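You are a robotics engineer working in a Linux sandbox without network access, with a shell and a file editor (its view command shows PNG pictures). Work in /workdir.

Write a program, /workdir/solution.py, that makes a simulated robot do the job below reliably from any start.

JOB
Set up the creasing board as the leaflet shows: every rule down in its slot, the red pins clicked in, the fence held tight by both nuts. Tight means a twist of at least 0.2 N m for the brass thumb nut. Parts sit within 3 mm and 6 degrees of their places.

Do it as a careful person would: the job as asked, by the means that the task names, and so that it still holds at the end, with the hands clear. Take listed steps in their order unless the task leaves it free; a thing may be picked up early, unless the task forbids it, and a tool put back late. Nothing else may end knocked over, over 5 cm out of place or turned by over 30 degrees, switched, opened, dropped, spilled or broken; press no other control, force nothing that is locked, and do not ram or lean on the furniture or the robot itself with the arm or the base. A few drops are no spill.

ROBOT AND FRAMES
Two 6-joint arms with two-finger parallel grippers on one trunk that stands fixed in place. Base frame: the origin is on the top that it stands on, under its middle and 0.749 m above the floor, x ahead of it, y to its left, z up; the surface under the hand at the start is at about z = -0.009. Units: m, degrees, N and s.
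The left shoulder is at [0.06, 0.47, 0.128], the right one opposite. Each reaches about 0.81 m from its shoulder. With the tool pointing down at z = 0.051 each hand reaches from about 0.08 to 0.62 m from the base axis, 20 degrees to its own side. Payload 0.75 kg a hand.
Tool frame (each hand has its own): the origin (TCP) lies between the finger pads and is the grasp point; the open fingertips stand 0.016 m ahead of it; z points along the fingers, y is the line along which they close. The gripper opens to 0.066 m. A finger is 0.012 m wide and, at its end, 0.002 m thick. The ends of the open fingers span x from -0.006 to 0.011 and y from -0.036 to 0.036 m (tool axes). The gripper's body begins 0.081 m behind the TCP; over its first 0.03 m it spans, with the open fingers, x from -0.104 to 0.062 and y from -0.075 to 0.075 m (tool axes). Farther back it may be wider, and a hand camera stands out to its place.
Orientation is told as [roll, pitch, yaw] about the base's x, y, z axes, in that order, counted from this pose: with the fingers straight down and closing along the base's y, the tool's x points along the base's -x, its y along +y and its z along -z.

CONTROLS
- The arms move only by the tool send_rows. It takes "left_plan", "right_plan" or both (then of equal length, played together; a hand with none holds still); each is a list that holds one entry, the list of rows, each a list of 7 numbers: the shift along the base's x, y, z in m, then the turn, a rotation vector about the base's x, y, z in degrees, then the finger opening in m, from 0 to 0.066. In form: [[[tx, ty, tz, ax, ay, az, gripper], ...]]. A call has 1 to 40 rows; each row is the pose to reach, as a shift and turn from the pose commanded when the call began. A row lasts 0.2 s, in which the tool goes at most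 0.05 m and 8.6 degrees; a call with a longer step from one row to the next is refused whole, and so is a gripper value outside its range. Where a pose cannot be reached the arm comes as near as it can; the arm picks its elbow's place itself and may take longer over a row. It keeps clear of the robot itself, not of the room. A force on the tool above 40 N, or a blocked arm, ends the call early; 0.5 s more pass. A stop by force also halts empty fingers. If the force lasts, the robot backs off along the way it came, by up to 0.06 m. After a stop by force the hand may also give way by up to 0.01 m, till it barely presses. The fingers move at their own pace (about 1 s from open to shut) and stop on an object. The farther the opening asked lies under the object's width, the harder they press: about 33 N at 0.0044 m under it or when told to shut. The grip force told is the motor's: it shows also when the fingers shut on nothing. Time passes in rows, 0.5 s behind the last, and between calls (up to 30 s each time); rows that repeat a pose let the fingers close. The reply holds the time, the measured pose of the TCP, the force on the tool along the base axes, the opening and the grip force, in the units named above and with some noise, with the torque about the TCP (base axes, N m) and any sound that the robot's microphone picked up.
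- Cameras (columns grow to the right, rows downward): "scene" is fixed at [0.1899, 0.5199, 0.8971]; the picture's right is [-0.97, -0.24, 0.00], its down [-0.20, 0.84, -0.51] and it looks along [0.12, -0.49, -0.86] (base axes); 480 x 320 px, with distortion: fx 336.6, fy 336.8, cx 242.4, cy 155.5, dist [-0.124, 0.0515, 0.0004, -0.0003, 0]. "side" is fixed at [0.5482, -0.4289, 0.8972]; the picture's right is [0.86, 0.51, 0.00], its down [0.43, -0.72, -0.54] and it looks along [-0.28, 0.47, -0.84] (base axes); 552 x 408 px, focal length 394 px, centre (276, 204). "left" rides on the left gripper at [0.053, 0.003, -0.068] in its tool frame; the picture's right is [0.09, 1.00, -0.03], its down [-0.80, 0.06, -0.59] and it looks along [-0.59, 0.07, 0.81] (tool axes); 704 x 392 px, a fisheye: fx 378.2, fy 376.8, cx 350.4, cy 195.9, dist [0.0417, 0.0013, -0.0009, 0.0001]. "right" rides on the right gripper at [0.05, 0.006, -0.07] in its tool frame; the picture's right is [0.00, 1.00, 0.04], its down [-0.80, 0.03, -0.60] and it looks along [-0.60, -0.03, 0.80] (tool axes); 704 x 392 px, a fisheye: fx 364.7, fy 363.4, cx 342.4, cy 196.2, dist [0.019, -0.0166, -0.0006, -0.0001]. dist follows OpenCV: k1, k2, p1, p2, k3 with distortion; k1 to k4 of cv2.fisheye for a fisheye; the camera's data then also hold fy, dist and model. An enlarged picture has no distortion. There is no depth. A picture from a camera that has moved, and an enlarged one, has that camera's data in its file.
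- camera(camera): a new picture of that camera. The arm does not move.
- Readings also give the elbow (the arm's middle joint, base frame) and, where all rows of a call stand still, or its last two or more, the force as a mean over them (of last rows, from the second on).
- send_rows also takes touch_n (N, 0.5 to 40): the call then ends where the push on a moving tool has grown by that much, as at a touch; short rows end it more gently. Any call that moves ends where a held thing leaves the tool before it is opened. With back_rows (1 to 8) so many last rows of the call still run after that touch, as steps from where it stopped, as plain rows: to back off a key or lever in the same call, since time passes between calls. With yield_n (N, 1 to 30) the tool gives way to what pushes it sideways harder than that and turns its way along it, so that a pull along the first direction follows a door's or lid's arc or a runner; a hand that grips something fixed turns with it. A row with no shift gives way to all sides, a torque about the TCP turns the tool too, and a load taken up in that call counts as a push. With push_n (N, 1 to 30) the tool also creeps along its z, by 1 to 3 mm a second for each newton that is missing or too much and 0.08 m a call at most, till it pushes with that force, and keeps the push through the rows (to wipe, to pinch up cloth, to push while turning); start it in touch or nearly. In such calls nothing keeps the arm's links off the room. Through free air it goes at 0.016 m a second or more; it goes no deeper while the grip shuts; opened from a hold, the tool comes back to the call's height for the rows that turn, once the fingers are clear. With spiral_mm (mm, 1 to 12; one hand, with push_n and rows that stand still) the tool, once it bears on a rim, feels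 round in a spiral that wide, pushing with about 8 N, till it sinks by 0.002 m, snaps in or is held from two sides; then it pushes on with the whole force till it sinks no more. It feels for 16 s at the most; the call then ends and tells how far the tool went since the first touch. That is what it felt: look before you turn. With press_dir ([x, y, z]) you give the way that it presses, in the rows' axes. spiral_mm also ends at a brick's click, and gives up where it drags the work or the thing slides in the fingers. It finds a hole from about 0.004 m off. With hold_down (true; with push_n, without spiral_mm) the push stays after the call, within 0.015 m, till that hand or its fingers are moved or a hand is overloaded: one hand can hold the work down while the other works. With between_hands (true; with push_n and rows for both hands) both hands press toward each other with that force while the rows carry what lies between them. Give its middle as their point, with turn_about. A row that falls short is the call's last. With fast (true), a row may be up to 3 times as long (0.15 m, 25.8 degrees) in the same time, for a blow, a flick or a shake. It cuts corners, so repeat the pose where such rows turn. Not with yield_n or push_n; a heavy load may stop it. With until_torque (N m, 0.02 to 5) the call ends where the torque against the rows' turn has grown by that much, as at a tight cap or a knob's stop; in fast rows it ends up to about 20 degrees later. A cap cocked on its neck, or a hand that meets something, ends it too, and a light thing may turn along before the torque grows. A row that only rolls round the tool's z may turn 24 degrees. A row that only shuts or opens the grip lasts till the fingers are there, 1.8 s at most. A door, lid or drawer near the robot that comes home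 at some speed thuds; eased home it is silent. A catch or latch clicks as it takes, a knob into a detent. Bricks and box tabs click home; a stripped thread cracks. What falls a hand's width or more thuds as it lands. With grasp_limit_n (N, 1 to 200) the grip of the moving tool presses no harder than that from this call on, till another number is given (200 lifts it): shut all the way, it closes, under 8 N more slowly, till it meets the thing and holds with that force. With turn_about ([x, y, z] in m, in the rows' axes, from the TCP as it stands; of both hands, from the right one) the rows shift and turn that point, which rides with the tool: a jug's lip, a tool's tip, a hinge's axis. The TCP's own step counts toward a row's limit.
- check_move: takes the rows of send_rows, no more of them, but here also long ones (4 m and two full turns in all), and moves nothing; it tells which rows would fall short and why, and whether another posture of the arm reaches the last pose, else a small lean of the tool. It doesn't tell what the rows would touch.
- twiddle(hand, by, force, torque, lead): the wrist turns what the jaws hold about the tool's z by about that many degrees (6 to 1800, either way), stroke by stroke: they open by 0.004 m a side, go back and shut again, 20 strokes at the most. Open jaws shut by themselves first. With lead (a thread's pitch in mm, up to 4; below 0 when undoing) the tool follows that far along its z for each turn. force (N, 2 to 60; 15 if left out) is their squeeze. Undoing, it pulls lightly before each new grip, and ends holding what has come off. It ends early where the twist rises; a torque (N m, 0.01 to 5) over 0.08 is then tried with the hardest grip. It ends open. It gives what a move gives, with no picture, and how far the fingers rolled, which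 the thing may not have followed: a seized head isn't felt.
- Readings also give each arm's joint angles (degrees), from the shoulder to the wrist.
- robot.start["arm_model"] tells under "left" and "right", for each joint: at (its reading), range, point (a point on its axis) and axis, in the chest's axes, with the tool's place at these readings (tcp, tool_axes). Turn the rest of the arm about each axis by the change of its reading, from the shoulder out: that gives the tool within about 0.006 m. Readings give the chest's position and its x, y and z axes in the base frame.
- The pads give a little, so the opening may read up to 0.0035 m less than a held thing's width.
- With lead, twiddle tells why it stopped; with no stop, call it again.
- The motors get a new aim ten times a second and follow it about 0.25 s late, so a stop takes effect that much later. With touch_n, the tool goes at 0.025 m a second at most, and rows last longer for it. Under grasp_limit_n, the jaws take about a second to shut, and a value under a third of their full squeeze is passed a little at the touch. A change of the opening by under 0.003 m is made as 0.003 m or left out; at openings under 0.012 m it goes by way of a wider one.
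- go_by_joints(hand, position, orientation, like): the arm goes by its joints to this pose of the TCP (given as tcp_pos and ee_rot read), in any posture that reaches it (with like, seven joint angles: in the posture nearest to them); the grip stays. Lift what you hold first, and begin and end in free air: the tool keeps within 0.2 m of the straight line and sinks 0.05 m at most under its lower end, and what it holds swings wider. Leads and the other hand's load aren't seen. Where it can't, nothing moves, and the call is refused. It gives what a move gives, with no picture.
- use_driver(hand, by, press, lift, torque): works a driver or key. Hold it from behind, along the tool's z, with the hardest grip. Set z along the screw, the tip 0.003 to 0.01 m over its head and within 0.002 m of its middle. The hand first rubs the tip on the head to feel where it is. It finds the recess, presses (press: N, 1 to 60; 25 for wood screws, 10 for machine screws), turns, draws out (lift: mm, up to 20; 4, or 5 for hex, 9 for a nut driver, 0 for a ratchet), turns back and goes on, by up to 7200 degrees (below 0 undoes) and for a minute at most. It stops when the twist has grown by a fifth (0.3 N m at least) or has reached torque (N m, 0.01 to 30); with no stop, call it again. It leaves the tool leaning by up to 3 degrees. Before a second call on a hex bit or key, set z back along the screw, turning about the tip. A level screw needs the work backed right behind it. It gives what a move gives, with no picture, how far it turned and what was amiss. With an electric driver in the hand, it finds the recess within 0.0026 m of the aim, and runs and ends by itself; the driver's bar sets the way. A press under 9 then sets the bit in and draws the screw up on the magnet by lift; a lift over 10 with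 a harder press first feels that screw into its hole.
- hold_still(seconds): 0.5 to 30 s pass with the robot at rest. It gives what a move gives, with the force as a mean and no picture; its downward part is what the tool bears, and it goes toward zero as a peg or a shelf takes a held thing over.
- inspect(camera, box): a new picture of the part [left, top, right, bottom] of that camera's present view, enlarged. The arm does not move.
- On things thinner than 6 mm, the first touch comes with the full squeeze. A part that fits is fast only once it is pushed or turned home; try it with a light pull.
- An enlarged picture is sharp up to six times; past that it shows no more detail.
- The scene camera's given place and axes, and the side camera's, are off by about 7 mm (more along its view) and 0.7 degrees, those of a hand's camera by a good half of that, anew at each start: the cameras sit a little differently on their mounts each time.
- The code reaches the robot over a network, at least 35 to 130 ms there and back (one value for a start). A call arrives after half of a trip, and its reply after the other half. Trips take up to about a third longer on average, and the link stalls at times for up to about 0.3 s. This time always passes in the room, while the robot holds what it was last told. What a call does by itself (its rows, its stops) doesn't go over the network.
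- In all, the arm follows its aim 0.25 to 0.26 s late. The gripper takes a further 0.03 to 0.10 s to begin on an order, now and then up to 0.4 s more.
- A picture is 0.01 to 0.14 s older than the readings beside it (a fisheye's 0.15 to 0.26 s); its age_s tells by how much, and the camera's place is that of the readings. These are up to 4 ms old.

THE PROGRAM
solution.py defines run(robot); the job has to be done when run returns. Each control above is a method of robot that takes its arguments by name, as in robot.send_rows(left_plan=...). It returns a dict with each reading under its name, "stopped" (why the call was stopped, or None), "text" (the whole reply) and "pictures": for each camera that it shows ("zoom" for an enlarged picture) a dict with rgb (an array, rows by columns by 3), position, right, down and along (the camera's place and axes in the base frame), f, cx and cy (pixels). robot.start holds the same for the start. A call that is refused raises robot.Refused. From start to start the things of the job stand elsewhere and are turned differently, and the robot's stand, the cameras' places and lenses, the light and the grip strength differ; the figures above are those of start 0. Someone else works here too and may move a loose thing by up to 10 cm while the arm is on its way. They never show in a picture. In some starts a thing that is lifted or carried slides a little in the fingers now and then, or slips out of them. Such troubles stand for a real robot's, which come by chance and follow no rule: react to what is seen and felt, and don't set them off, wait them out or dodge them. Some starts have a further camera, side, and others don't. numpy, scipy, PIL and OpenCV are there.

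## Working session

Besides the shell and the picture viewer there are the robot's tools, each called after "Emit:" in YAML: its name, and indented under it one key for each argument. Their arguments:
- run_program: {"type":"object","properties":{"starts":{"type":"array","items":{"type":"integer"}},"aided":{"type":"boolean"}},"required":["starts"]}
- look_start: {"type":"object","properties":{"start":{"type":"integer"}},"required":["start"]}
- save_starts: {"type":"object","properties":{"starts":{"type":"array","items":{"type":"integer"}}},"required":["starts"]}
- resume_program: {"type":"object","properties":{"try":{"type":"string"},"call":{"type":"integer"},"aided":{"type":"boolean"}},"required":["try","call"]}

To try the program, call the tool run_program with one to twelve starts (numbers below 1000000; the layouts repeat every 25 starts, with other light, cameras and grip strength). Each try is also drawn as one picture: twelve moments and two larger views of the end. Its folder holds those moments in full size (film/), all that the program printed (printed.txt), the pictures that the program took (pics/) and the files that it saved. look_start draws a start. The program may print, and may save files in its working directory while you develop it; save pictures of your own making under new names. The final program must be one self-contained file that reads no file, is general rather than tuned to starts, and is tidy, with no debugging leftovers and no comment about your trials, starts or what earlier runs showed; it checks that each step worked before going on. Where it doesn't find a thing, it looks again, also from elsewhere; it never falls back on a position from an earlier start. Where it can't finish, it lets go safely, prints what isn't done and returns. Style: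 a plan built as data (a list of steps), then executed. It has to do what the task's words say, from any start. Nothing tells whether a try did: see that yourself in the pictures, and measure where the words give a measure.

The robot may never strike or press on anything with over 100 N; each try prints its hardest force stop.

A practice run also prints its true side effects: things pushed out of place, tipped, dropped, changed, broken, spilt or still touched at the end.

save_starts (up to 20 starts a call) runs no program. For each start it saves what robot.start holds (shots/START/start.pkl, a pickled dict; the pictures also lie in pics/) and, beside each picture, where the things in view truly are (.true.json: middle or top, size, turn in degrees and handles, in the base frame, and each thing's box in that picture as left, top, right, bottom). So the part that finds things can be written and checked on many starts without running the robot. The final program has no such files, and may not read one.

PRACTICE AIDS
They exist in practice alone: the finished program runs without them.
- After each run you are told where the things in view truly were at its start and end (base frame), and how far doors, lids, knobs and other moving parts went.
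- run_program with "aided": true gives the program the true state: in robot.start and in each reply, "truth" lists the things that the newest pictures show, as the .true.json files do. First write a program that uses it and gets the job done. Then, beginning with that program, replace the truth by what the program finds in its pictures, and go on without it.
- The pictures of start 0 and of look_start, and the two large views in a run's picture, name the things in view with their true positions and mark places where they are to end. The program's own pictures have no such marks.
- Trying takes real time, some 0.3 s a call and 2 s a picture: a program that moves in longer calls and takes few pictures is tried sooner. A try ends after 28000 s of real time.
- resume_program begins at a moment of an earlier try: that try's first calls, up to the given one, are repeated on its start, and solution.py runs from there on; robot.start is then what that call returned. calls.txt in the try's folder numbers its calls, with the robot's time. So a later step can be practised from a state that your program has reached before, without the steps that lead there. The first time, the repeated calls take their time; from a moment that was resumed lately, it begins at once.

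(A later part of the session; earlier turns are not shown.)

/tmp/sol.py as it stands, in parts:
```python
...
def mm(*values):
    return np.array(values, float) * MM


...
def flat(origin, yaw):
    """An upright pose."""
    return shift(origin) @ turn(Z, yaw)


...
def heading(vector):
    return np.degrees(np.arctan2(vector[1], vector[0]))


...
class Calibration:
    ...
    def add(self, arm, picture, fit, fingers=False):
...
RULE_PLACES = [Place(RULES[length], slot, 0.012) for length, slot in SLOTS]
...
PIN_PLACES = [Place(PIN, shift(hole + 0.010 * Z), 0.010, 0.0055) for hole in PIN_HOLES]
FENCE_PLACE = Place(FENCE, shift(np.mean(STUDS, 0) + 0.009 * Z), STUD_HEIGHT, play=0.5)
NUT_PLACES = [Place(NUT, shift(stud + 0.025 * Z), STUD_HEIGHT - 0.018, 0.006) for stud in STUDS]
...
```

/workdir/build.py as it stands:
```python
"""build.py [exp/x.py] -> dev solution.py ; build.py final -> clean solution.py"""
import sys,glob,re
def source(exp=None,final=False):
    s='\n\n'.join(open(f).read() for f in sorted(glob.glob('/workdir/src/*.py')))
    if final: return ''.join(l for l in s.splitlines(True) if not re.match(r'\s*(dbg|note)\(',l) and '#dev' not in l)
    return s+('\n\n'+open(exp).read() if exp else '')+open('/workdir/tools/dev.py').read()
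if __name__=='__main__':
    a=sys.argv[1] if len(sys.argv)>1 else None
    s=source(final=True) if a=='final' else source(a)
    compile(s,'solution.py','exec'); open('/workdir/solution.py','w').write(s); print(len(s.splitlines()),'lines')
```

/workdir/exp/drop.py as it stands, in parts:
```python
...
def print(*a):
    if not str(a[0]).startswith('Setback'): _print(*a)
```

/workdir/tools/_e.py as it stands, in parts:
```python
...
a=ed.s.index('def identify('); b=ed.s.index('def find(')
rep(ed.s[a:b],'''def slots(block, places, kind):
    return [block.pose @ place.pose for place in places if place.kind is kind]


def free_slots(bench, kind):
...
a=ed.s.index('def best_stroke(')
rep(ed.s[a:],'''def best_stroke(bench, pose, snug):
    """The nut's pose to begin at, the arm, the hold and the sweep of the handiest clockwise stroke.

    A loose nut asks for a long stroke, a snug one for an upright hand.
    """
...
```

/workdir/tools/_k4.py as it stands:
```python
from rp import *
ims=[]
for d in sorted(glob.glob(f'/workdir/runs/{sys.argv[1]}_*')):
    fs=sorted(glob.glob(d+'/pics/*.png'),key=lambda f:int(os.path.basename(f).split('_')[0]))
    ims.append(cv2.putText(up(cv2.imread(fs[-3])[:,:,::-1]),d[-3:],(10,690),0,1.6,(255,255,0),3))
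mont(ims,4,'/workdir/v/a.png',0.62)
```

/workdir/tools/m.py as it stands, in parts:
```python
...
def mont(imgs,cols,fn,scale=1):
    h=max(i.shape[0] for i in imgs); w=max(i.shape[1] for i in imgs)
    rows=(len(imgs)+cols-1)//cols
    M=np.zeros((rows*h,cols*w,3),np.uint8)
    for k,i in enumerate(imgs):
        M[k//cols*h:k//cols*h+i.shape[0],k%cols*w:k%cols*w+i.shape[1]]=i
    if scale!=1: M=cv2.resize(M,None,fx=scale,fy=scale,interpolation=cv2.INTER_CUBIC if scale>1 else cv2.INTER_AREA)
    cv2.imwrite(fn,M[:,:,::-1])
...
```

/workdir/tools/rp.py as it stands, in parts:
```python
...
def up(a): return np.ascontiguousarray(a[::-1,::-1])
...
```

View /workdir/v/a.png

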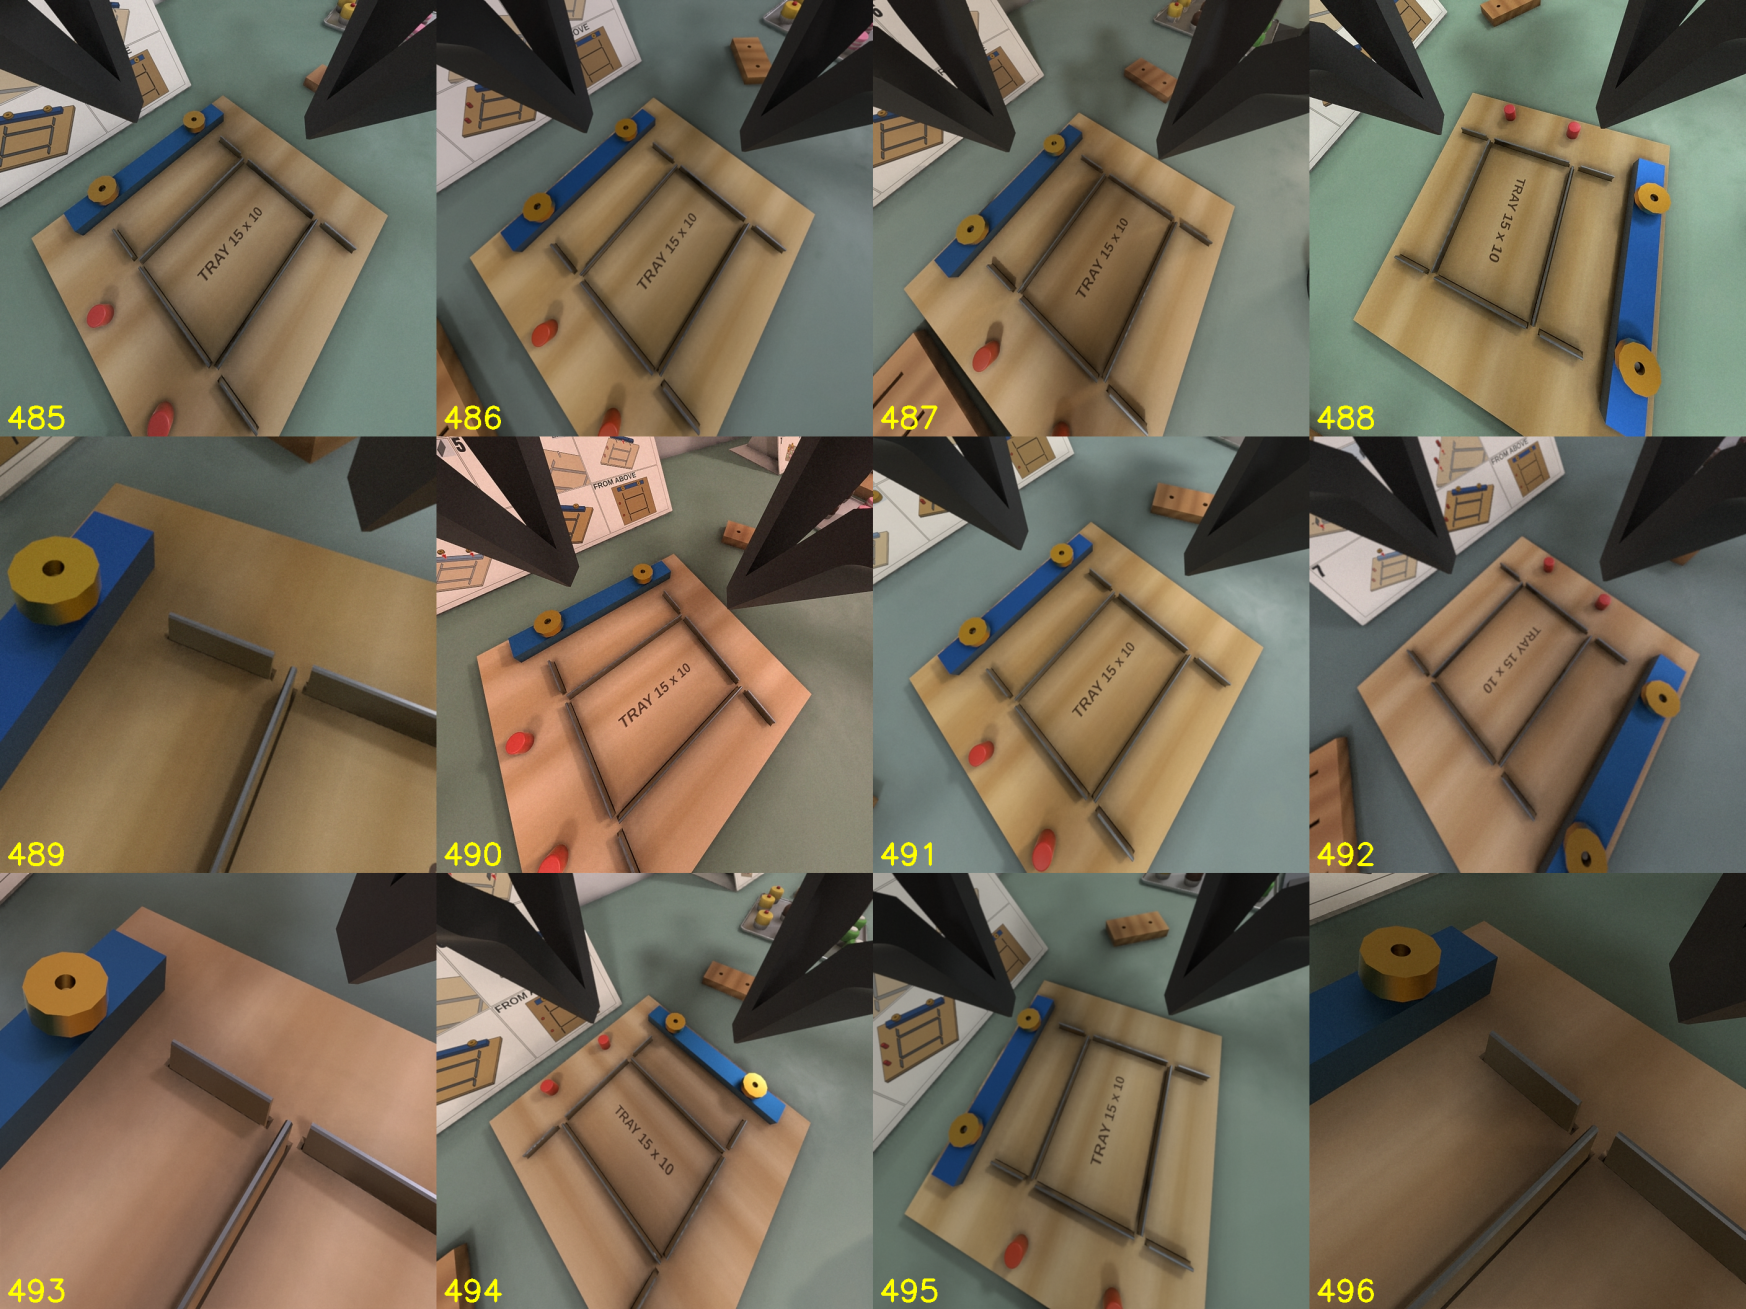

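```bash
cd /workdir/tools; cat > _k5.py <<'E'
from rp import *
# board; 8 rules; fence; pins; nuts  (mm, deg), copied from the run's reply
D={
485:"366 53 20 -92;296 56 16 88,396 52 16 88,349 129 16 178,342 -21 16 -2,275 132 16 178,269 -18 16 178,417 -24 16 -2,422 126 16 178;468 49 25 88;310 171 21,390 168 21;465 -11 41,470 109 41",
486:"335 93 13 -88;365 94 9 92,265 91 9 92,313 168 9 -178,318 18 9 -178,388 170 9 -178,392 20 9 2,244 16 9 -178,240 166 9 -178;437 96 18 92;272 207 14,352 209 14;439 36 34,435 156 34",
487:"280 106 21 -92;310 106 17 88,210 108 17 88,262 182 17 178,257 32 17 178,336 179 17 178,332 30 17 178,184 34 17 178,188 184 17 178;382 103 26 88;223 223 22,303 221 22;380 43 42,384 163 42",
488:"259 124 14 99;329 135 10 99,230 120 10 99,268 201 10 -171,291 53 10 -171,341 213 10 -171,363 64 10 -171,217 42 10 -171,195 190 10 -171;159 108 19 99;257 8 15,336 20 15;149 168 35,168 50 35",
489:"303 46 15 -88;233 43 11 92,333 46 11 92,281 120 11 -178,286 -30 11 -178,207 118 11 -178,212 -32 11 2,359 -27 11 2,355 122 11 -178;405 49 20 91;320 161 16,240 159 16;407 -11 36,403 109 36",
490:"375 55 13 -98;405 52 8 82,306 65 8 82,366 133 8 172,345 -16 8 -8,440 122 8 172,293 143 8 -8,272 -6 8 -8,419 -26 8 -8;476 41 18 81;411 166 14,332 178 14;485 101 33,468 -18 34",
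491:"282 114 22 -92;312 113 17 89,212 116 17 89,264 190 17 179,259 40 17 178,338 188 17 179,334 38 17 179,185 42 17 178,190 192 17 178;384 111 26 88;305 229 22,225 231 22;382 52 42,385 172 42",
492:"324 153 14 93;394 155 9 -87,294 151 9 -87,341 228 9 3,348 79 9 3,415 232 9 -177,267 225 9 3,422 82 9 3,274 75 9 3;222 148 18 93;389 41 14,309 37 14;225 88 34,220 208 34",
493:"306 87 14 -92;336 86 10 88,236 89 10 88,288 162 10 178,283 12 10 -2,363 159 10 178,214 165 10 178,209 15 10 178,357 10 10 178;408 83 19 -92;330 201 15,250 204 15;410 143 35,406 23 35",
494:"307 121 18 180;307 191 14 -180,307 91 14 180,382 141 14 -90,232 141 14 90,232 215 14 90,382 215 14 -90,382 67 14 -90,232 68 14 90;307 20 23 180;422 181 19,422 101 19;367 19 39,247 19 39",
495:"304 60 13 -80;333 64 8 100,235 47 8 100,296 -18 8 -170,272 130 8 -170,345 142 8 -170,224 -30 8 -170,370 -6 8 10,199 118 8 -170;404 77 17 100;225 163 13;394 136 33,414 17 33",
496:"378 76 18 -94;308 81 13 87,408 75 13 86,353 3 13 177,363 152 13 177,289 157 13 177,280 7 13 176,428 -2 13 -4,436 148 13 176;480 70 22 87;325 195 18,405 190 18;476 10 38,484 130 38"}
for k,s in D.items():
    g=[[np.array(p.split(),float) for p in q.split(',')] for q in s.split(';')]
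    b=g[0][0]; B=flat(mm(b[0],b[1],b[2]-4.5),b[3]); out=[]; ang=0
    for parts,places,dz in zip(g[1:],(RULE_PLACES,[FENCE_PLACE],PIN_PLACES,NUT_PLACES),(0,0,5,0)):
        used=set(); w=0
        for p in parts:
            e,i=min((norm(mm(p[0],p[1],p[2]+dz)-(B@pl.pose)[:3,3]),i) for i,pl in enumerate(places)); used.add(i); w=max(w,e)
            if len(p)>3: ang=max(ang,abs((p[3]-heading((B@places[i].pose)[:3,0])+90)%180-90))
        out.append(f'{len(used)}x {w*1000:.1f}mm')
    print(k,out,'deg %.0f'%ang)
ims=[]
for k in(489,493,496):
    fs=sorted(glob.glob(f'/workdir/runs/052_start{k}/pics/*.png'),key=lambda f:int(os.path.basename(f).split('_')[0]))
    ims.append(cv2.putText(up(cv2.imread(fs[-17])[:,:,::-1]),str(k),(10,690),0,1.6,(255,255,0),3))
mont(ims,3,'/workdir/v/a.png',0.8)
E
python3 _k5.py
```

```text
485 ['8x 1.5mm', '1x 0.7mm', '2x 1.1mm', '2x 1.1mm'] deg 0
486 ['8x 2.1mm', '1x 0.8mm', '2x 1.6mm', '2x 0.8mm'] deg 0
487 ['8x 1.2mm', '1x 0.8mm', '2x 1.4mm', '2x 0.8mm'] deg 0
488 ['8x 1.2mm', '1x 0.9mm', '2x 0.9mm', '2x 1.4mm'] deg 0
489 ['8x 1.2mm', '1x 0.8mm', '2x 1.3mm', '2x 0.8mm'] deg 1
490 ['8x 1.3mm', '1x 0.5mm', '2x 1.0mm', '2x 1.1mm'] deg 1
491 ['8x 1.2mm', '1x 0.8mm', '2x 1.4mm', '2x 2.0mm'] deg 1
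492 ['8x 1.7mm', '1x 0.6mm', '2x 1.2mm', '2x 1.2mm'] deg 0
493 ['8x 1.3mm', '1x 0.7mm', '2x 0.6mm', '2x 0.7mm'] deg 0
494 ['8x 1.1mm', '1x 1.1mm', '2x 0.5mm', '2x 0.5mm'] deg 0
495 ['8x 1.6mm', '1x 1.0mm', '1x 0.5mm', '2x 1.9mm'] deg 0
496 ['8x 1.6mm', '1x 1.2mm', '2x 1.3mm', '2x 1.4mm'] deg 1
```

View /workdir/v/a.png

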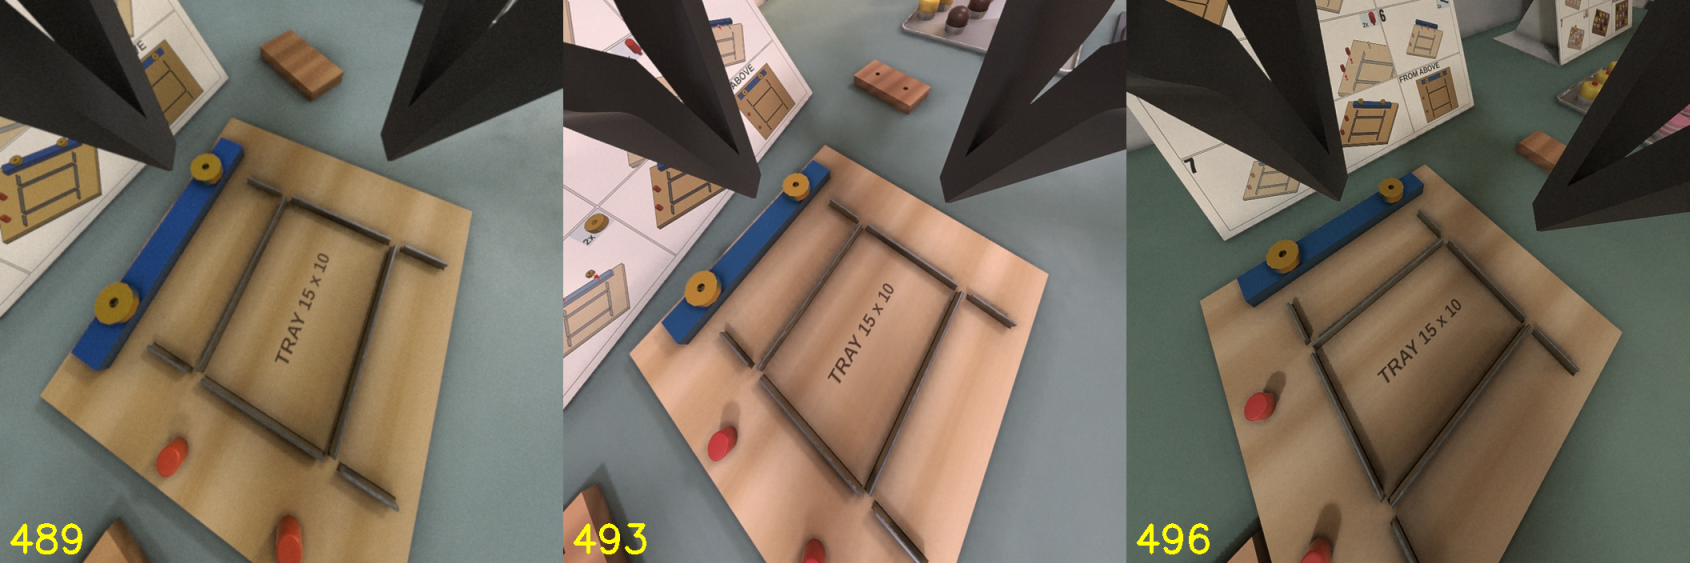

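```bash
cd /workdir; md5sum solution.py
```

```text
9f6ebc0decc2934adf3b976c4765060f  solution.py
```

Emit:
run_program:
  starts: [497,498,499,500,501,502,503,504,505,506,507,508]

```text
start 497: the program ran to its end; ended at 2161 s after 1586 calls; force stops 0; side effects: none; picture: runs/053_start497/film.png
truly, at the start (base frame, m): creasing board middle [0.326, 0.101, 0.013], turned -88.0 degrees; long creasing rule middle [0.375, 0.386, 0.009], turned 110.0 degrees; long creasing rule middle [0.343, 0.375, 0.009], turned 110.0 degrees; medium creasing rule middle [0.301, 0.391, 0.009], turned 110.0 degrees; medium creasing rule middle [0.289, 0.323, 0.009], turned 110.0 degrees; short creasing rule middle [0.332, 0.307, 0.009], turned 110.0 degrees; short creasing rule middle [0.259, 0.408, 0.009], turned 110.0 degrees; short creasing rule middle [0.233, 0.377, 0.009], turned 110.0 degrees; short creasing rule middle [0.261, 0.302, 0.009], turned 110.0 degrees; blue fence bar middle [0.348, -0.127, -0.001], turned -2.0 degrees; red side pin middle [0.375, -0.248, -0.003], turned 135.0 degrees; brass thumb nut middle [0.12, -0.108, -0.003], turned -116.0 degrees; red side pin middle [0.421, -0.183, 0.013], turned -155.0 degrees; brass thumb nut middle [0.23, -0.206, -0.003], turned 28.0 degrees; slotted rule holder middle [0.311, 0.363, -0.002], turned -70.0 degrees; pin holder middle [0.396, -0.183, -0.001], turned -90.0 degrees
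truly, at the end (base frame, m): creasing board middle [0.326, 0.101, 0.013], turned -87.0 degrees; long creasing rule middle [0.356, 0.102, 0.008], turned 93.0 degrees; long creasing rule middle [0.256, 0.098, 0.008], turned 93.0 degrees; medium creasing rule middle [0.31, 0.026, 0.008], turned -177.0 degrees; medium creasing rule middle [0.303, 0.175, 0.008], turned -177.0 degrees; short creasing rule middle [0.377, 0.179, 0.008], turned -177.0 degrees; short creasing rule middle [0.384, 0.029, 0.008], turned -177.0 degrees; short creasing rule middle [0.236, 0.022, 0.008], turned -177.0 degrees; short creasing rule middle [0.229, 0.172, 0.008], turned -177.0 degrees; blue fence bar middle [0.428, 0.105, 0.017], turned -87.0 degrees; red side pin middle [0.261, 0.214, 0.013], turned -148.0 degrees; brass thumb nut middle [0.425, 0.166, 0.033], turned -122.0 degrees; red side pin middle [0.341, 0.217, 0.013], turned 82.0 degrees; brass thumb nut middle [0.431, 0.046, 0.033], turned 34.0 degrees; pink layer cake middle [0.286, -0.407, 0.013], turned 95.0 degrees; green coconut cake middle [0.223, -0.412, 0.015], turned 95.0 degrees
The creasing board is set up.

start 498: the program ran to its end; ended at 1960 s after 1398 calls; force stops 0; side effects: none; picture: runs/053_start498/film.png
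truly, at the start (base frame, m): creasing board middle [0.329, 0.167, 0.022], turned -94.0 degrees; long creasing rule middle [0.389, 0.454, 0.019], turned 74.0 degrees; long creasing rule middle [0.356, 0.464, 0.019], turned 74.0 degrees; medium creasing rule middle [0.332, 0.502, 0.019], turned 74.0 degrees; medium creasing rule middle [0.283, 0.454, 0.019], turned 74.0 degrees; short creasing rule middle [0.307, 0.415, 0.019], turned 74.0 degrees; short creasing rule middle [0.307, 0.54, 0.019], turned 74.0 degrees; short creasing rule middle [0.269, 0.53, 0.019], turned 74.0 degrees; short creasing rule middle [0.247, 0.453, 0.019], turned 74.0 degrees; blue fence bar middle [0.313, -0.025, 0.009], turned 8.0 degrees; red side pin middle [0.386, -0.138, 0.007], turned 54.0 degrees; brass thumb nut middle [0.282, -0.075, 0.007], turned -139.0 degrees; red side pin middle [0.454, -0.127, 0.007], turned 168.0 degrees; brass thumb nut middle [0.195, -0.083, 0.007], turned -154.0 degrees; brown cocoa cake middle [0.37, -0.445, 0.024], turned 92.0 degrees; yellow cherry cake middle [0.435, -0.438, 0.025], turned 92.0 degrees
truly, at the end (base frame, m): creasing board middle [0.327, 0.168, 0.022], turned -93.0 degrees; long creasing rule middle [0.257, 0.172, 0.018], turned 87.0 degrees; long creasing rule middle [0.357, 0.166, 0.018], turned -93.0 degrees; medium creasing rule middle [0.311, 0.244, 0.018], turned -3.0 degrees; medium creasing rule middle [0.304, 0.094, 0.018], turned -3.0 degrees; short creasing rule middle [0.385, 0.241, 0.018], turned -3.0 degrees; short creasing rule middle [0.236, 0.247, 0.018], turned -3.0 degrees; short creasing rule middle [0.229, 0.098, 0.018], turned -3.0 degrees; short creasing rule middle [0.377, 0.091, 0.018], turned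 -3.0 degrees; blue fence bar middle [0.43, 0.164, 0.027], turned 87.0 degrees; red side pin middle [0.352, 0.282, 0.023], turned -137.0 degrees; brass thumb nut middle [0.432, 0.223, 0.043], turned -123.0 degrees; red side pin middle [0.273, 0.286, 0.023], turned 42.0 degrees; brass thumb nut middle [0.426, 0.103, 0.043], turned -140.0 degrees; pink layer cake middle [0.303, -0.379, 0.023], turned 92.0 degrees; green coconut cake middle [0.237, -0.384, 0.025], turned 92.0 degrees
Setback: the left arm: stopped in row 5 (left hand): the held thing left the tool; the commanded pose is now the measured one
Setback: the fingers do not get down beside the red pin
The creasing board is set up.

start 499: the program ran to its end; ended at 2169 s after 1773 calls; force stops 0; side effects: none; picture: runs/053_start499/film.png
truly, at the start (base frame, m): creasing board middle [0.371, 0.091, 0.022], turned -88.0 degrees; long creasing rule middle [0.461, 0.391, 0.019], turned 94.0 degrees; long creasing rule middle [0.427, 0.388, 0.019], turned 94.0 degrees; medium creasing rule middle [0.391, 0.416, 0.019], turned 94.0 degrees; medium creasing rule middle [0.362, 0.353, 0.019], turned 94.0 degrees; short creasing rule middle [0.398, 0.326, 0.019], turned 94.0 degrees; short creasing rule middle [0.355, 0.443, 0.019], turned -85.0 degrees; short creasing rule middle [0.323, 0.421, 0.019], turned 94.0 degrees; short creasing rule middle [0.329, 0.341, 0.019], turned 94.0 degrees; blue fence bar middle [0.406, -0.089, 0.009], turned -1.0 degrees; red side pin middle [0.39, -0.127, 0.007], turned -89.0 degrees; brass thumb nut middle [0.148, -0.088, 0.007], turned 10.0 degrees; red side pin middle [0.464, -0.17, 0.007], turned -144.0 degrees; brass thumb nut middle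 [0.172, -0.261, 0.007], turned 30.0 degrees; pin holder middle [0.388, -0.21, 0.009], turned -47.0 degrees; slotted rule holder middle [0.393, 0.386, 0.008], turned -86.0 degrees
truly, at the end (base frame, m): creasing board middle [0.371, 0.091, 0.022], turned -88.0 degrees; long creasing rule middle [0.401, 0.092, 0.018], turned -88.0 degrees; long creasing rule middle [0.301, 0.09, 0.018], turned 92.0 degrees; medium creasing rule middle [0.349, 0.166, 0.018], turned -178.0 degrees; medium creasing rule middle [0.354, 0.016, 0.018], turned -178.0 degrees; short creasing rule middle [0.424, 0.168, 0.018], turned -178.0 degrees; short creasing rule middle [0.427, 0.018, 0.018], turned -178.0 degrees; short creasing rule middle [0.279, 0.013, 0.018], turned -178.0 degrees; short creasing rule middle [0.275, 0.163, 0.018], turned -178.0 degrees; blue fence bar middle [0.474, 0.094, 0.027], turned -88.0 degrees; red side pin middle [0.388, 0.207, 0.023], turned -118.0 degrees; brass thumb nut middle [0.475, 0.035, 0.043], turned 59.0 degrees; red side pin middle [0.308, 0.204, 0.023], turned -133.0 degrees; brass thumb nut middle [0.471, 0.155, 0.043], turned 60.0 degrees; green coconut cake middle [0.266, -0.416, 0.024], turned 99.0 degrees; pink layer cake middle [0.329, -0.405, 0.023], turned 99.0 degrees
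The creasing board is set up.

start 500: the program ran to its end; ended at 2272 s after 1691 calls; force stops 0; side effects: none; picture: runs/053_start500/film.png
truly, at the start (base frame, m): creasing board middle [0.354, -0.014, 0.014], turned -94.0 degrees; long creasing rule middle [0.372, 0.283, 0.01], turned 87.0 degrees; long creasing rule middle [0.338, 0.285, 0.01], turned 87.0 degrees; medium creasing rule middle [0.306, 0.316, 0.01], turned 87.0 degrees; medium creasing rule middle [0.268, 0.259, 0.01], turned 87.0 degrees; short creasing rule middle [0.3, 0.227, 0.01], turned 87.0 degrees; short creasing rule middle [0.273, 0.348, 0.01], turned 87.0 degrees; short creasing rule middle [0.238, 0.33, 0.01], turned 87.0 degrees; short creasing rule middle [0.234, 0.251, 0.01], turned 87.0 degrees; blue fence bar middle [0.282, -0.182, 0.0], turned -12.0 degrees; red side pin middle [0.314, -0.332, -0.002], turned 112.0 degrees; brass thumb nut middle [0.245, -0.269, -0.002], turned 118.0 degrees; red side pin middle [0.443, -0.234, -0.002], turned 112.0 degrees; brass thumb nut middle [0.353, -0.331, -0.002], turned -168.0 degrees; slotted rule holder middle [0.303, 0.287, -0.001], turned -93.0 degrees; pin holder middle [0.373, -0.258, 0.0], turned -93.0 degrees
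truly, at the end (base frame, m): creasing board middle [0.353, -0.013, 0.014], turned -93.0 degrees; long creasing rule middle [0.283, -0.009, 0.009], turned 87.0 degrees; long creasing rule middle [0.382, -0.015, 0.009], turned -93.0 degrees; medium creasing rule middle [0.329, -0.087, 0.009], turned -3.0 degrees; medium creasing rule middle [0.338, 0.063, 0.009], turned 177.0 degrees; short creasing rule middle [0.264, 0.067, 0.009], turned 177.0 degrees; short creasing rule middle [0.254, -0.083, 0.009], turned -3.0 degrees; short creasing rule middle [0.402, -0.091, 0.009], turned -4.0 degrees; short creasing rule middle [0.411, 0.058, 0.009], turned 177.0 degrees; blue fence bar middle [0.455, -0.019, 0.018], turned -93.0 degrees; red side pin middle [0.38, 0.1, 0.014], turned -137.0 degrees; brass thumb nut middle [0.458, 0.041, 0.034], turned 169.0 degrees; red side pin middle [0.3, 0.105, 0.014], turned -136.0 degrees; brass thumb nut middle [0.451, -0.079, 0.034], turned 178.0 degrees; pink layer cake middle [0.294, -0.469, 0.014], turned 87.0 degrees; green coconut cake middle [0.23, -0.464, 0.016], turned 87.0 degrees
The creasing board is set up.

start 501: the program ran to its end; ended at 2367 s after 1829 calls; force stops 0; side effects: none; picture: runs/053_start501/film.png
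truly, at the start (base frame, m): creasing board middle [0.341, 0.054, 0.015], turned -90.0 degrees; long creasing rule middle [0.362, 0.308, 0.012], turned 87.0 degrees; long creasing rule middle [0.328, 0.31, 0.012], turned 87.0 degrees; medium creasing rule middle [0.295, 0.342, 0.012], turned 87.0 degrees; medium creasing rule middle [0.258, 0.284, 0.012], turned 87.0 degrees; short creasing rule middle [0.291, 0.252, 0.012], turned 87.0 degrees; short creasing rule middle [0.263, 0.374, 0.012], turned 87.0 degrees; short creasing rule middle [0.228, 0.355, 0.012], turned 87.0 degrees; short creasing rule middle [0.224, 0.276, 0.012], turned 87.0 degrees; blue fence bar middle [0.318, -0.156, 0.002], turned 1.0 degrees; red side pin middle [0.39, -0.286, 0.0], turned -39.0 degrees; brass thumb nut middle [0.171, -0.265, 0.0], turned -36.0 degrees; red side pin middle [0.486, -0.218, 0.0], turned 154.0 degrees; brass thumb nut middle [0.275, -0.357, 0.0], turned 28.0 degrees; pin holder middle [0.391, -0.229, 0.002], turned -89.0 degrees; slotted rule holder middle [0.293, 0.312, 0.001], turned -93.0 degrees
truly, at the end (base frame, m): creasing board middle [0.341, 0.054, 0.015], turned -90.0 degrees; long creasing rule middle [0.271, 0.054, 0.011], turned 90.0 degrees; long creasing rule middle [0.37, 0.054, 0.011], turned 90.0 degrees; medium creasing rule middle [0.32, -0.021, 0.011], turned 0.0 degrees; medium creasing rule middle [0.321, 0.129, 0.011], turned 180.0 degrees; short creasing rule middle [0.247, 0.129, 0.011], turned 180.0 degrees; short creasing rule middle [0.247, -0.021, 0.011], turned 180.0 degrees; short creasing rule middle [0.394, -0.021, 0.011], turned 180.0 degrees; short creasing rule middle [0.394, 0.129, 0.011], turned 180.0 degrees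; blue fence bar middle [0.443, 0.054, 0.02], turned -91.0 degrees; red side pin middle [0.281, 0.169, 0.016], turned -132.0 degrees; brass thumb nut middle [0.443, -0.006, 0.036], turned -70.0 degrees; red side pin middle [0.361, 0.169, 0.016], turned -133.0 degrees; brass thumb nut middle [0.443, 0.114, 0.036], turned 27.0 degrees; green coconut cake middle [0.265, -0.446, 0.017], turned 91.0 degrees; pink layer cake middle [0.329, -0.445, 0.016], turned 91.0 degrees
Setback: the fingers did not get the thumb nut
The creasing board is set up.

start 502: the program ran to its end; ended at 2008 s after 1432 calls; force stops 0; side effects: none; picture: runs/053_start502/film.png
truly, at the start (base frame, m): 
truly, at the end (base frame, m): creasing board middle [0.367, 0.034, 0.019], turned 100.0 degrees; long creasing rule middle [0.338, 0.029, 0.014], turned 100.0 degrees; long creasing rule middle [0.436, 0.045, 0.014], turned -80.0 degrees; medium creasing rule middle [0.375, 0.111, 0.014], turned -170.0 degrees; medium creasing rule middle [0.399, -0.037, 0.014], turned 10.0 degrees; short creasing rule middle [0.301, 0.098, 0.014], turned -170.0 degrees; short creasing rule middle [0.447, 0.123, 0.014], turned 10.0 degrees; short creasing rule middle [0.473, -0.024, 0.014], turned -170.0 degrees; short creasing rule middle [0.327, -0.049, 0.014], turned 10.0 degrees; blue fence bar middle [0.267, 0.016, 0.023], turned 100.0 degrees; red side pin middle [0.446, -0.069, 0.019], turned -80.0 degrees; brass thumb nut middle [0.277, -0.042, 0.039], turned 70.0 degrees; red side pin middle [0.367, -0.083, 0.019], turned -148.0 degrees; brass thumb nut middle [0.257, 0.076, 0.039], turned -19.0 degrees; green coconut cake middle [0.302, -0.444, 0.021],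 turned 94.0 degrees; pink layer cake middle [0.365, -0.44, 0.019], turned 94.0 degrees
The creasing board is set up.

start 503: the program ran to its end; ended at 1829 s after 1325 calls; force stops 0; side effects: none; picture: runs/053_start503/film.png
truly, at the start (base frame, m): creasing board middle [0.224, 0.033, 0.021], turned -176.0 degrees; long creasing rule middle [0.348, 0.299, 0.017], turned 83.0 degrees; long creasing rule middle [0.314, 0.303, 0.017], turned 83.0 degrees; medium creasing rule middle [0.284, 0.337, 0.017], turned 83.0 degrees; medium creasing rule middle [0.243, 0.282, 0.017], turned 83.0 degrees; short creasing rule middle [0.273, 0.248, 0.017], turned -96.0 degrees; short creasing rule middle [0.254, 0.371, 0.017], turned 83.0 degrees; short creasing rule middle [0.218, 0.355, 0.017], turned 83.0 degrees; short creasing rule middle [0.208, 0.276, 0.017], turned 83.0 degrees; blue fence bar middle [0.231, -0.134, 0.007], turned -176.0 degrees; red side pin middle [0.278, -0.19, 0.005], turned -18.0 degrees; brass thumb nut middle [0.005, -0.165, 0.005], turned -7.0 degrees; red side pin middle [0.387, -0.163, 0.005], turned 133.0 degrees; brass thumb nut middle [0.116, -0.18, 0.005], turned 167.0 degrees; creasing board leaflet middle [0.537, 0.048, 0.131], turned -93.0 degrees; pin holder middle [0.324, -0.241, 0.007], turned -51.0 degrees
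truly, at the end (base frame, m): creasing board middle [0.223, 0.032, 0.021], turned -176.0 degrees; long creasing rule middle [0.218, 0.102, 0.016], turned -176.0 degrees; long creasing rule middle [0.226, 0.002, 0.016], turned -176.0 degrees; medium creasing rule middle [0.147, 0.047, 0.016], turned 95.0 degrees; medium creasing rule middle [0.297, 0.057, 0.016], turned 94.0 degrees; short creasing rule middle [0.291, 0.131, 0.016], turned -86.0 degrees; short creasing rule middle [0.302, -0.016, 0.016], turned 95.0 degrees; short creasing rule middle [0.153, -0.028, 0.016], turned 95.0 degrees; short creasing rule middle [0.141, 0.12, 0.016], turned 94.0 degrees; blue fence bar middle [0.231, -0.069, 0.025], turned -176.0 degrees; red side pin middle [0.333, 0.101, 0.021], turned -145.0 degrees; brass thumb nut middle [0.291, -0.065, 0.041], turned -118.0 degrees; red side pin middle [0.34, 0.021, 0.022], turned -144.0 degrees; brass thumb nut middle [0.171, -0.074, 0.041], turned 126.0 degrees; pink layer cake middle [0.282, -0.429, 0.021], turned 89.0 degrees; green coconut cake middle [0.218, -0.427, 0.023], turned 89.0 degrees
The creasing board is set up.

start 504: the program ran to its end; ended at 1978 s after 1367 calls; force stops 0; side effects: none; picture: runs/053_start504/film.png
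truly, at the start (base frame, m): creasing board middle [0.283, 0.135, 0.016], turned 1.0 degrees; long creasing rule middle [0.446, 0.426, 0.013], turned 103.0 degrees; long creasing rule middle [0.413, 0.419, 0.013], turned 103.0 degrees; medium creasing rule middle [0.373, 0.44, 0.013], turned 103.0 degrees; medium creasing rule middle [0.353, 0.374, 0.013], turned 103.0 degrees; short creasing rule middle [0.393, 0.352, 0.013], turned 103.0 degrees; short creasing rule middle [0.333, 0.461, 0.013], turned 103.0 degrees; short creasing rule middle [0.304, 0.434, 0.013], turned 103.0 degrees; short creasing rule middle [0.322, 0.356, 0.013], turned 103.0 degrees; blue fence bar middle [0.283, -0.224, 0.003], turned -12.0 degrees; red side pin middle [0.289, -0.156, 0.001], turned -113.0 degrees; brass thumb nut middle [0.151, -0.058, 0.001], turned 53.0 degrees; red side pin middle [0.429, -0.086, 0.001], turned 51.0 degrees; brass thumb nut middle [0.207, -0.095, 0.001], turned -87.0 degrees; slotted rule holder middle [0.379, 0.411, 0.002], turned -77.0 degrees; pin holder middle [0.397, -0.166, 0.003], turned -111.0 degrees
truly, at the end (base frame, m): creasing board middle [0.282, 0.135, 0.016], turned 1.0 degrees; long creasing rule middle [0.282, 0.165, 0.012], turned -179.0 degrees; long creasing rule middle [0.284, 0.065, 0.012], turned -179.0 degrees; medium creasing rule middle [0.357, 0.117, 0.012], turned 91.0 degrees; medium creasing rule middle [0.208, 0.114, 0.012], turned 91.0 degrees; short creasing rule middle [0.357, 0.19, 0.012], turned 91.0 degrees; short creasing rule middle [0.358, 0.043, 0.012], turned 91.0 degrees; short creasing rule middle [0.208, 0.04, 0.012], turned 91.0 degrees; short creasing rule middle [0.207, 0.188, 0.012], turned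 91.0 degrees; blue fence bar middle [0.281, 0.237, 0.021], turned -179.0 degrees; red side pin middle [0.167, 0.154, 0.017], turned -164.0 degrees; brass thumb nut middle [0.341, 0.238, 0.037], turned -31.0 degrees; red side pin middle [0.168, 0.074, 0.017], turned -156.0 degrees; brass thumb nut middle [0.221, 0.237, 0.037], turned -56.0 degrees; green coconut cake middle [0.238, -0.402, 0.018], turned 89.0 degrees; pink layer cake middle [0.305, -0.4, 0.017], turned 89.0 degrees
The creasing board is set up.

start 505: the program ran to its end; ended at 2170 s after 1559 calls; force stops 0; side effects: none; picture: runs/053_start505/film.png
truly, at the start (base frame, m): creasing board middle [0.305, -0.014, 0.017], turned 156.0 degrees; long creasing rule middle [0.489, 0.298, 0.013], turned 62.0 degrees; long creasing rule middle [0.459, 0.314, 0.013], turned 62.0 degrees; medium creasing rule middle [0.444, 0.357, 0.013], turned 62.0 degrees; medium creasing rule middle [0.385, 0.32, 0.013], turned 62.0 degrees; short creasing rule middle [0.401, 0.278, 0.013], turned -119.0 degrees; short creasing rule middle [0.428, 0.399, 0.013], turned 62.0 degrees; short creasing rule middle [0.389, 0.398, 0.013], turned 62.0 degrees; short creasing rule middle [0.351, 0.327, 0.013], turned 62.0 degrees; blue fence bar middle [0.604, -0.267, 0.003], turned -24.0 degrees; red side pin middle [0.28, -0.307, 0.001], turned -88.0 degrees; brass thumb nut middle [0.105, -0.206, 0.001], turned 128.0 degrees; red side pin middle [0.38, -0.259, 0.017], turned 75.0 degrees; brass thumb nut middle [0.222, -0.236, 0.001], turned -164.0 degrees; pin holder middle [0.355, -0.263, 0.003], turned -80.0 degrees; slotted rule holder middle [0.429, 0.331, 0.002], turned -118.0 degrees
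truly, at the end (base frame, m): creasing board middle [0.305, -0.014, 0.017], turned 156.0 degrees; long creasing rule middle [0.333, 0.051, 0.012], turned -24.0 degrees; long creasing rule middle [0.293, -0.041, 0.012], turned 156.0 degrees; medium creasing rule middle [0.244, 0.035, 0.012], turned -114.0 degrees; medium creasing rule middle [0.381, -0.026, 0.012], turned 66.0 degrees; short creasing rule middle [0.274, 0.102, 0.012], turned -114.0 degrees; short creasing rule middle [0.411, 0.042, 0.012], turned -114.0 degrees; short creasing rule middle [0.214, -0.033, 0.012], turned -114.0 degrees; short creasing rule middle [0.352, -0.093, 0.012], turned 66.0 degrees; blue fence bar middle [0.264, -0.107, 0.021], turned 156.0 degrees; brass thumb nut middle [0.318, -0.131, 0.037], turned 97.0 degrees; red side pin middle [0.434, -0.005, 0.017], turned 120.0 degrees; brass thumb nut middle [0.209, -0.083, 0.037], turned -175.0 degrees; pink layer cake middle [0.303, -0.445, 0.017], turned 110.0 degrees; green coconut cake middle [0.254, -0.48, 0.019], turned 84.0 degrees; brown cocoa cake middle [0.359, -0.472, 0.019], turned 122.0 degrees
Setback: the thumb nut is no longer where it was
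The creasing board is set up.

start 506: the program ran to its end; ended at 2180 s after 1685 calls; force stops 1, the hardest at 40 N; side effects: none; picture: runs/053_start506/film.png
truly, at the start (base frame, m): creasing board middle [0.368, 0.108, 0.022], turned -95.0 degrees; long creasing rule middle [0.479, 0.404, 0.019], turned 99.0 degrees; long creasing rule middle [0.445, 0.398, 0.019], turned 99.0 degrees; medium creasing rule middle [0.407, 0.423, 0.019], turned 99.0 degrees; medium creasing rule middle [0.383, 0.358, 0.019], turned 99.0 degrees; short creasing rule middle [0.421, 0.334, 0.019], turned 99.0 degrees; short creasing rule middle [0.369, 0.447, 0.019], turned 99.0 degrees; short creasing rule middle [0.338, 0.422, 0.019], turned 99.0 degrees; short creasing rule middle [0.351, 0.343, 0.019], turned 99.0 degrees; blue fence bar middle [0.344, -0.066, 0.009], turned -2.0 degrees; red side pin middle [0.355, -0.272, 0.007], turned -89.0 degrees; brass thumb nut middle [0.25, -0.128, 0.007], turned 114.0 degrees; red side pin middle [0.42, -0.121, 0.007], turned 91.0 degrees; brass thumb nut middle [0.143, -0.233, 0.007], turned 9.0 degrees; pin holder middle [0.394, -0.186, 0.009], turned -124.0 degrees; slotted rule holder middle [0.411, 0.393, 0.008], turned -81.0 degrees
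truly, at the end (base frame, m): creasing board middle [0.368, 0.108, 0.022], turned -95.0 degrees; long creasing rule middle [0.398, 0.106, 0.018], turned 85.0 degrees; long creasing rule middle [0.298, 0.114, 0.018], turned 85.0 degrees; medium creasing rule middle [0.355, 0.184, 0.018], turned 175.0 degrees; medium creasing rule middle [0.341, 0.035, 0.018], turned 175.0 degrees; short creasing rule middle [0.428, 0.178, 0.018], turned 175.0 degrees; short creasing rule middle [0.416, 0.029, 0.018], turned -5.0 degrees; short creasing rule middle [0.268, 0.041, 0.018], turned 175.0 degrees; short creasing rule middle [0.28, 0.191, 0.018], turned 175.0 degrees; blue fence bar middle [0.47, 0.099, 0.027], turned -95.0 degrees; red side pin middle [0.398, 0.221, 0.023], turned -128.0 degrees; brass thumb nut middle [0.475, 0.159, 0.043], turned 114.0 degrees; red side pin middle [0.318, 0.228, 0.023], turned -124.0 degrees; brass thumb nut middle [0.464, 0.04, 0.043], turned 24.0 degrees; green coconut cake middle [0.267, -0.434, 0.024], turned 81.0 degrees; green coconut cake middle [0.279, -0.369, 0.024], turned 81.0 degrees
Setback: the left arm: stopped in row 3 (left hand): the force on the tool passed its limit at 40 N (the readings are from after the stop); the commanded pose is now the measured one
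The creasing board is set up.

start 507: the program ran to its end; ended at 2076 s after 1533 calls; force stops 0; side effects: none; picture: runs/053_start507/film.png
truly, at the start (base frame, m): creasing board middle [0.348, 0.114, 0.016], turned -86.0 degrees; long creasing rule middle [0.362, 0.398, 0.012], turned 87.0 degrees; long creasing rule middle [0.328, 0.4, 0.012], turned 87.0 degrees; medium creasing rule middle [0.296, 0.432, 0.012], turned 87.0 degrees; medium creasing rule middle [0.259, 0.374, 0.012], turned 87.0 degrees; short creasing rule middle [0.291, 0.342, 0.012], turned 87.0 degrees; short creasing rule middle [0.264, 0.464, 0.012], turned 87.0 degrees; short creasing rule middle [0.229, 0.446, 0.012], turned 87.0 degrees; short creasing rule middle [0.224, 0.366, 0.012], turned 87.0 degrees; blue fence bar middle [0.321, -0.097, 0.003], turned 16.0 degrees; red side pin middle [0.395, -0.259, 0.001], turned -97.0 degrees; brass thumb nut middle [0.217, -0.191, 0.001], turned -39.0 degrees; red side pin middle [0.492, -0.119, 0.001], turned -98.0 degrees; brass thumb nut middle [0.286, -0.156, 0.001], turned 11.0 degrees; pin holder middle [0.411, -0.177, 0.003], turned -74.0 degrees; slotted rule holder middle [0.294, 0.402, 0.002], turned -93.0 degrees
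truly, at the end (base frame, m): creasing board middle [0.348, 0.114, 0.016], turned -86.0 degrees; long creasing rule middle [0.278, 0.108, 0.011], turned 94.0 degrees; long creasing rule middle [0.378, 0.116, 0.011], turned 95.0 degrees; medium creasing rule middle [0.322, 0.187, 0.011], turned -176.0 degrees; medium creasing rule middle [0.334, 0.038, 0.011], turned -176.0 degrees; short creasing rule middle [0.396, 0.193, 0.011], turned -176.0 degrees; short creasing rule middle [0.248, 0.182, 0.011], turned -176.0 degrees; short creasing rule middle [0.26, 0.032, 0.011], turned -176.0 degrees; short creasing rule middle [0.407, 0.044, 0.011], turned -175.0 degrees; blue fence bar middle [0.449, 0.123, 0.021], turned -86.0 degrees; red side pin middle [0.279, 0.224, 0.017], turned -146.0 degrees; brass thumb nut middle [0.454, 0.062, 0.037], turned -100.0 degrees; red side pin middle [0.359, 0.231, 0.017], turned -159.0 degrees; brass thumb nut middle [0.445, 0.182, 0.036], turned 61.0 degrees; green coconut cake middle [0.301, -0.382, 0.018], turned 95.0 degrees; green coconut cake middle [0.306, -0.449, 0.018], turned 95.0 degrees
Setback: the left arm: stopped in row 6 (left hand): the held thing left the tool; the commanded pose is now the measured one
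The creasing board is set up.

start 508: the program ran to its end; ended at 1890 s after 1389 calls; force stops 0; side effects: none; picture: runs/053_start508/film.png
truly, at the start (base frame, m): creasing board middle [0.325, 0.143, 0.016], turned -86.0 degrees; long creasing rule middle [0.389, 0.407, 0.013], turned 92.0 degrees; long creasing rule middle [0.355, 0.406, 0.013], turned 92.0 degrees; medium creasing rule middle [0.32, 0.435, 0.013], turned 92.0 degrees; medium creasing rule middle [0.287, 0.374, 0.013], turned -88.0 degrees; short creasing rule middle [0.323, 0.345, 0.013], turned 92.0 degrees; short creasing rule middle [0.285, 0.464, 0.013], turned 92.0 degrees; short creasing rule middle [0.252, 0.443, 0.013], turned 92.0 degrees; short creasing rule middle [0.254, 0.363, 0.013], turned 92.0 degrees; blue fence bar middle [0.317, -0.035, 0.003], turned 7.0 degrees; red side pin middle [0.359, -0.243, 0.001], turned -140.0 degrees; brass thumb nut middle [0.24, -0.116, 0.001], turned 8.0 degrees; red side pin middle [0.395, -0.171, 0.001], turned 37.0 degrees; brass thumb nut middle [0.221, -0.162, 0.001], turned -179.0 degrees; pin holder middle [0.367, -0.123, 0.003], turned -67.0 degrees; slotted rule holder middle [0.32, 0.405, 0.002], turned -88.0 degrees
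truly, at the end (base frame, m): creasing board middle [0.325, 0.143, 0.016], turned -86.0 degrees; long creasing rule middle [0.355, 0.146, 0.012], turned 95.0 degrees; long creasing rule middle [0.255, 0.138, 0.012], turned 94.0 degrees; medium creasing rule middle [0.299, 0.217, 0.012], turned -175.0 degrees; medium creasing rule middle [0.311, 0.067, 0.012], turned 4.0 degrees; short creasing rule middle [0.373, 0.222, 0.012], turned -176.0 degrees; short creasing rule middle [0.225, 0.211, 0.012], turned -176.0 degrees; short creasing rule middle [0.237, 0.061, 0.012], turned -176.0 degrees; short creasing rule middle [0.385, 0.073, 0.012], turned -175.0 degrees; blue fence bar middle [0.427, 0.151, 0.021], turned 94.0 degrees; red side pin middle [0.256, 0.253, 0.017], turned -144.0 degrees; brass thumb nut middle [0.422, 0.211, 0.037], turned 63.0 degrees; red side pin middle [0.336, 0.26, 0.017], turned -55.0 degrees; brass thumb nut middle [0.431, 0.092, 0.037], turned -151.0 degrees; green coconut cake middle [0.273, -0.428, 0.018], turned 99.0 degrees; green coconut cake middle [0.264, -0.362, 0.018], turned 99.0 degrees
Setback: the red pin is no longer where it was
The creasing board is set up.
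```

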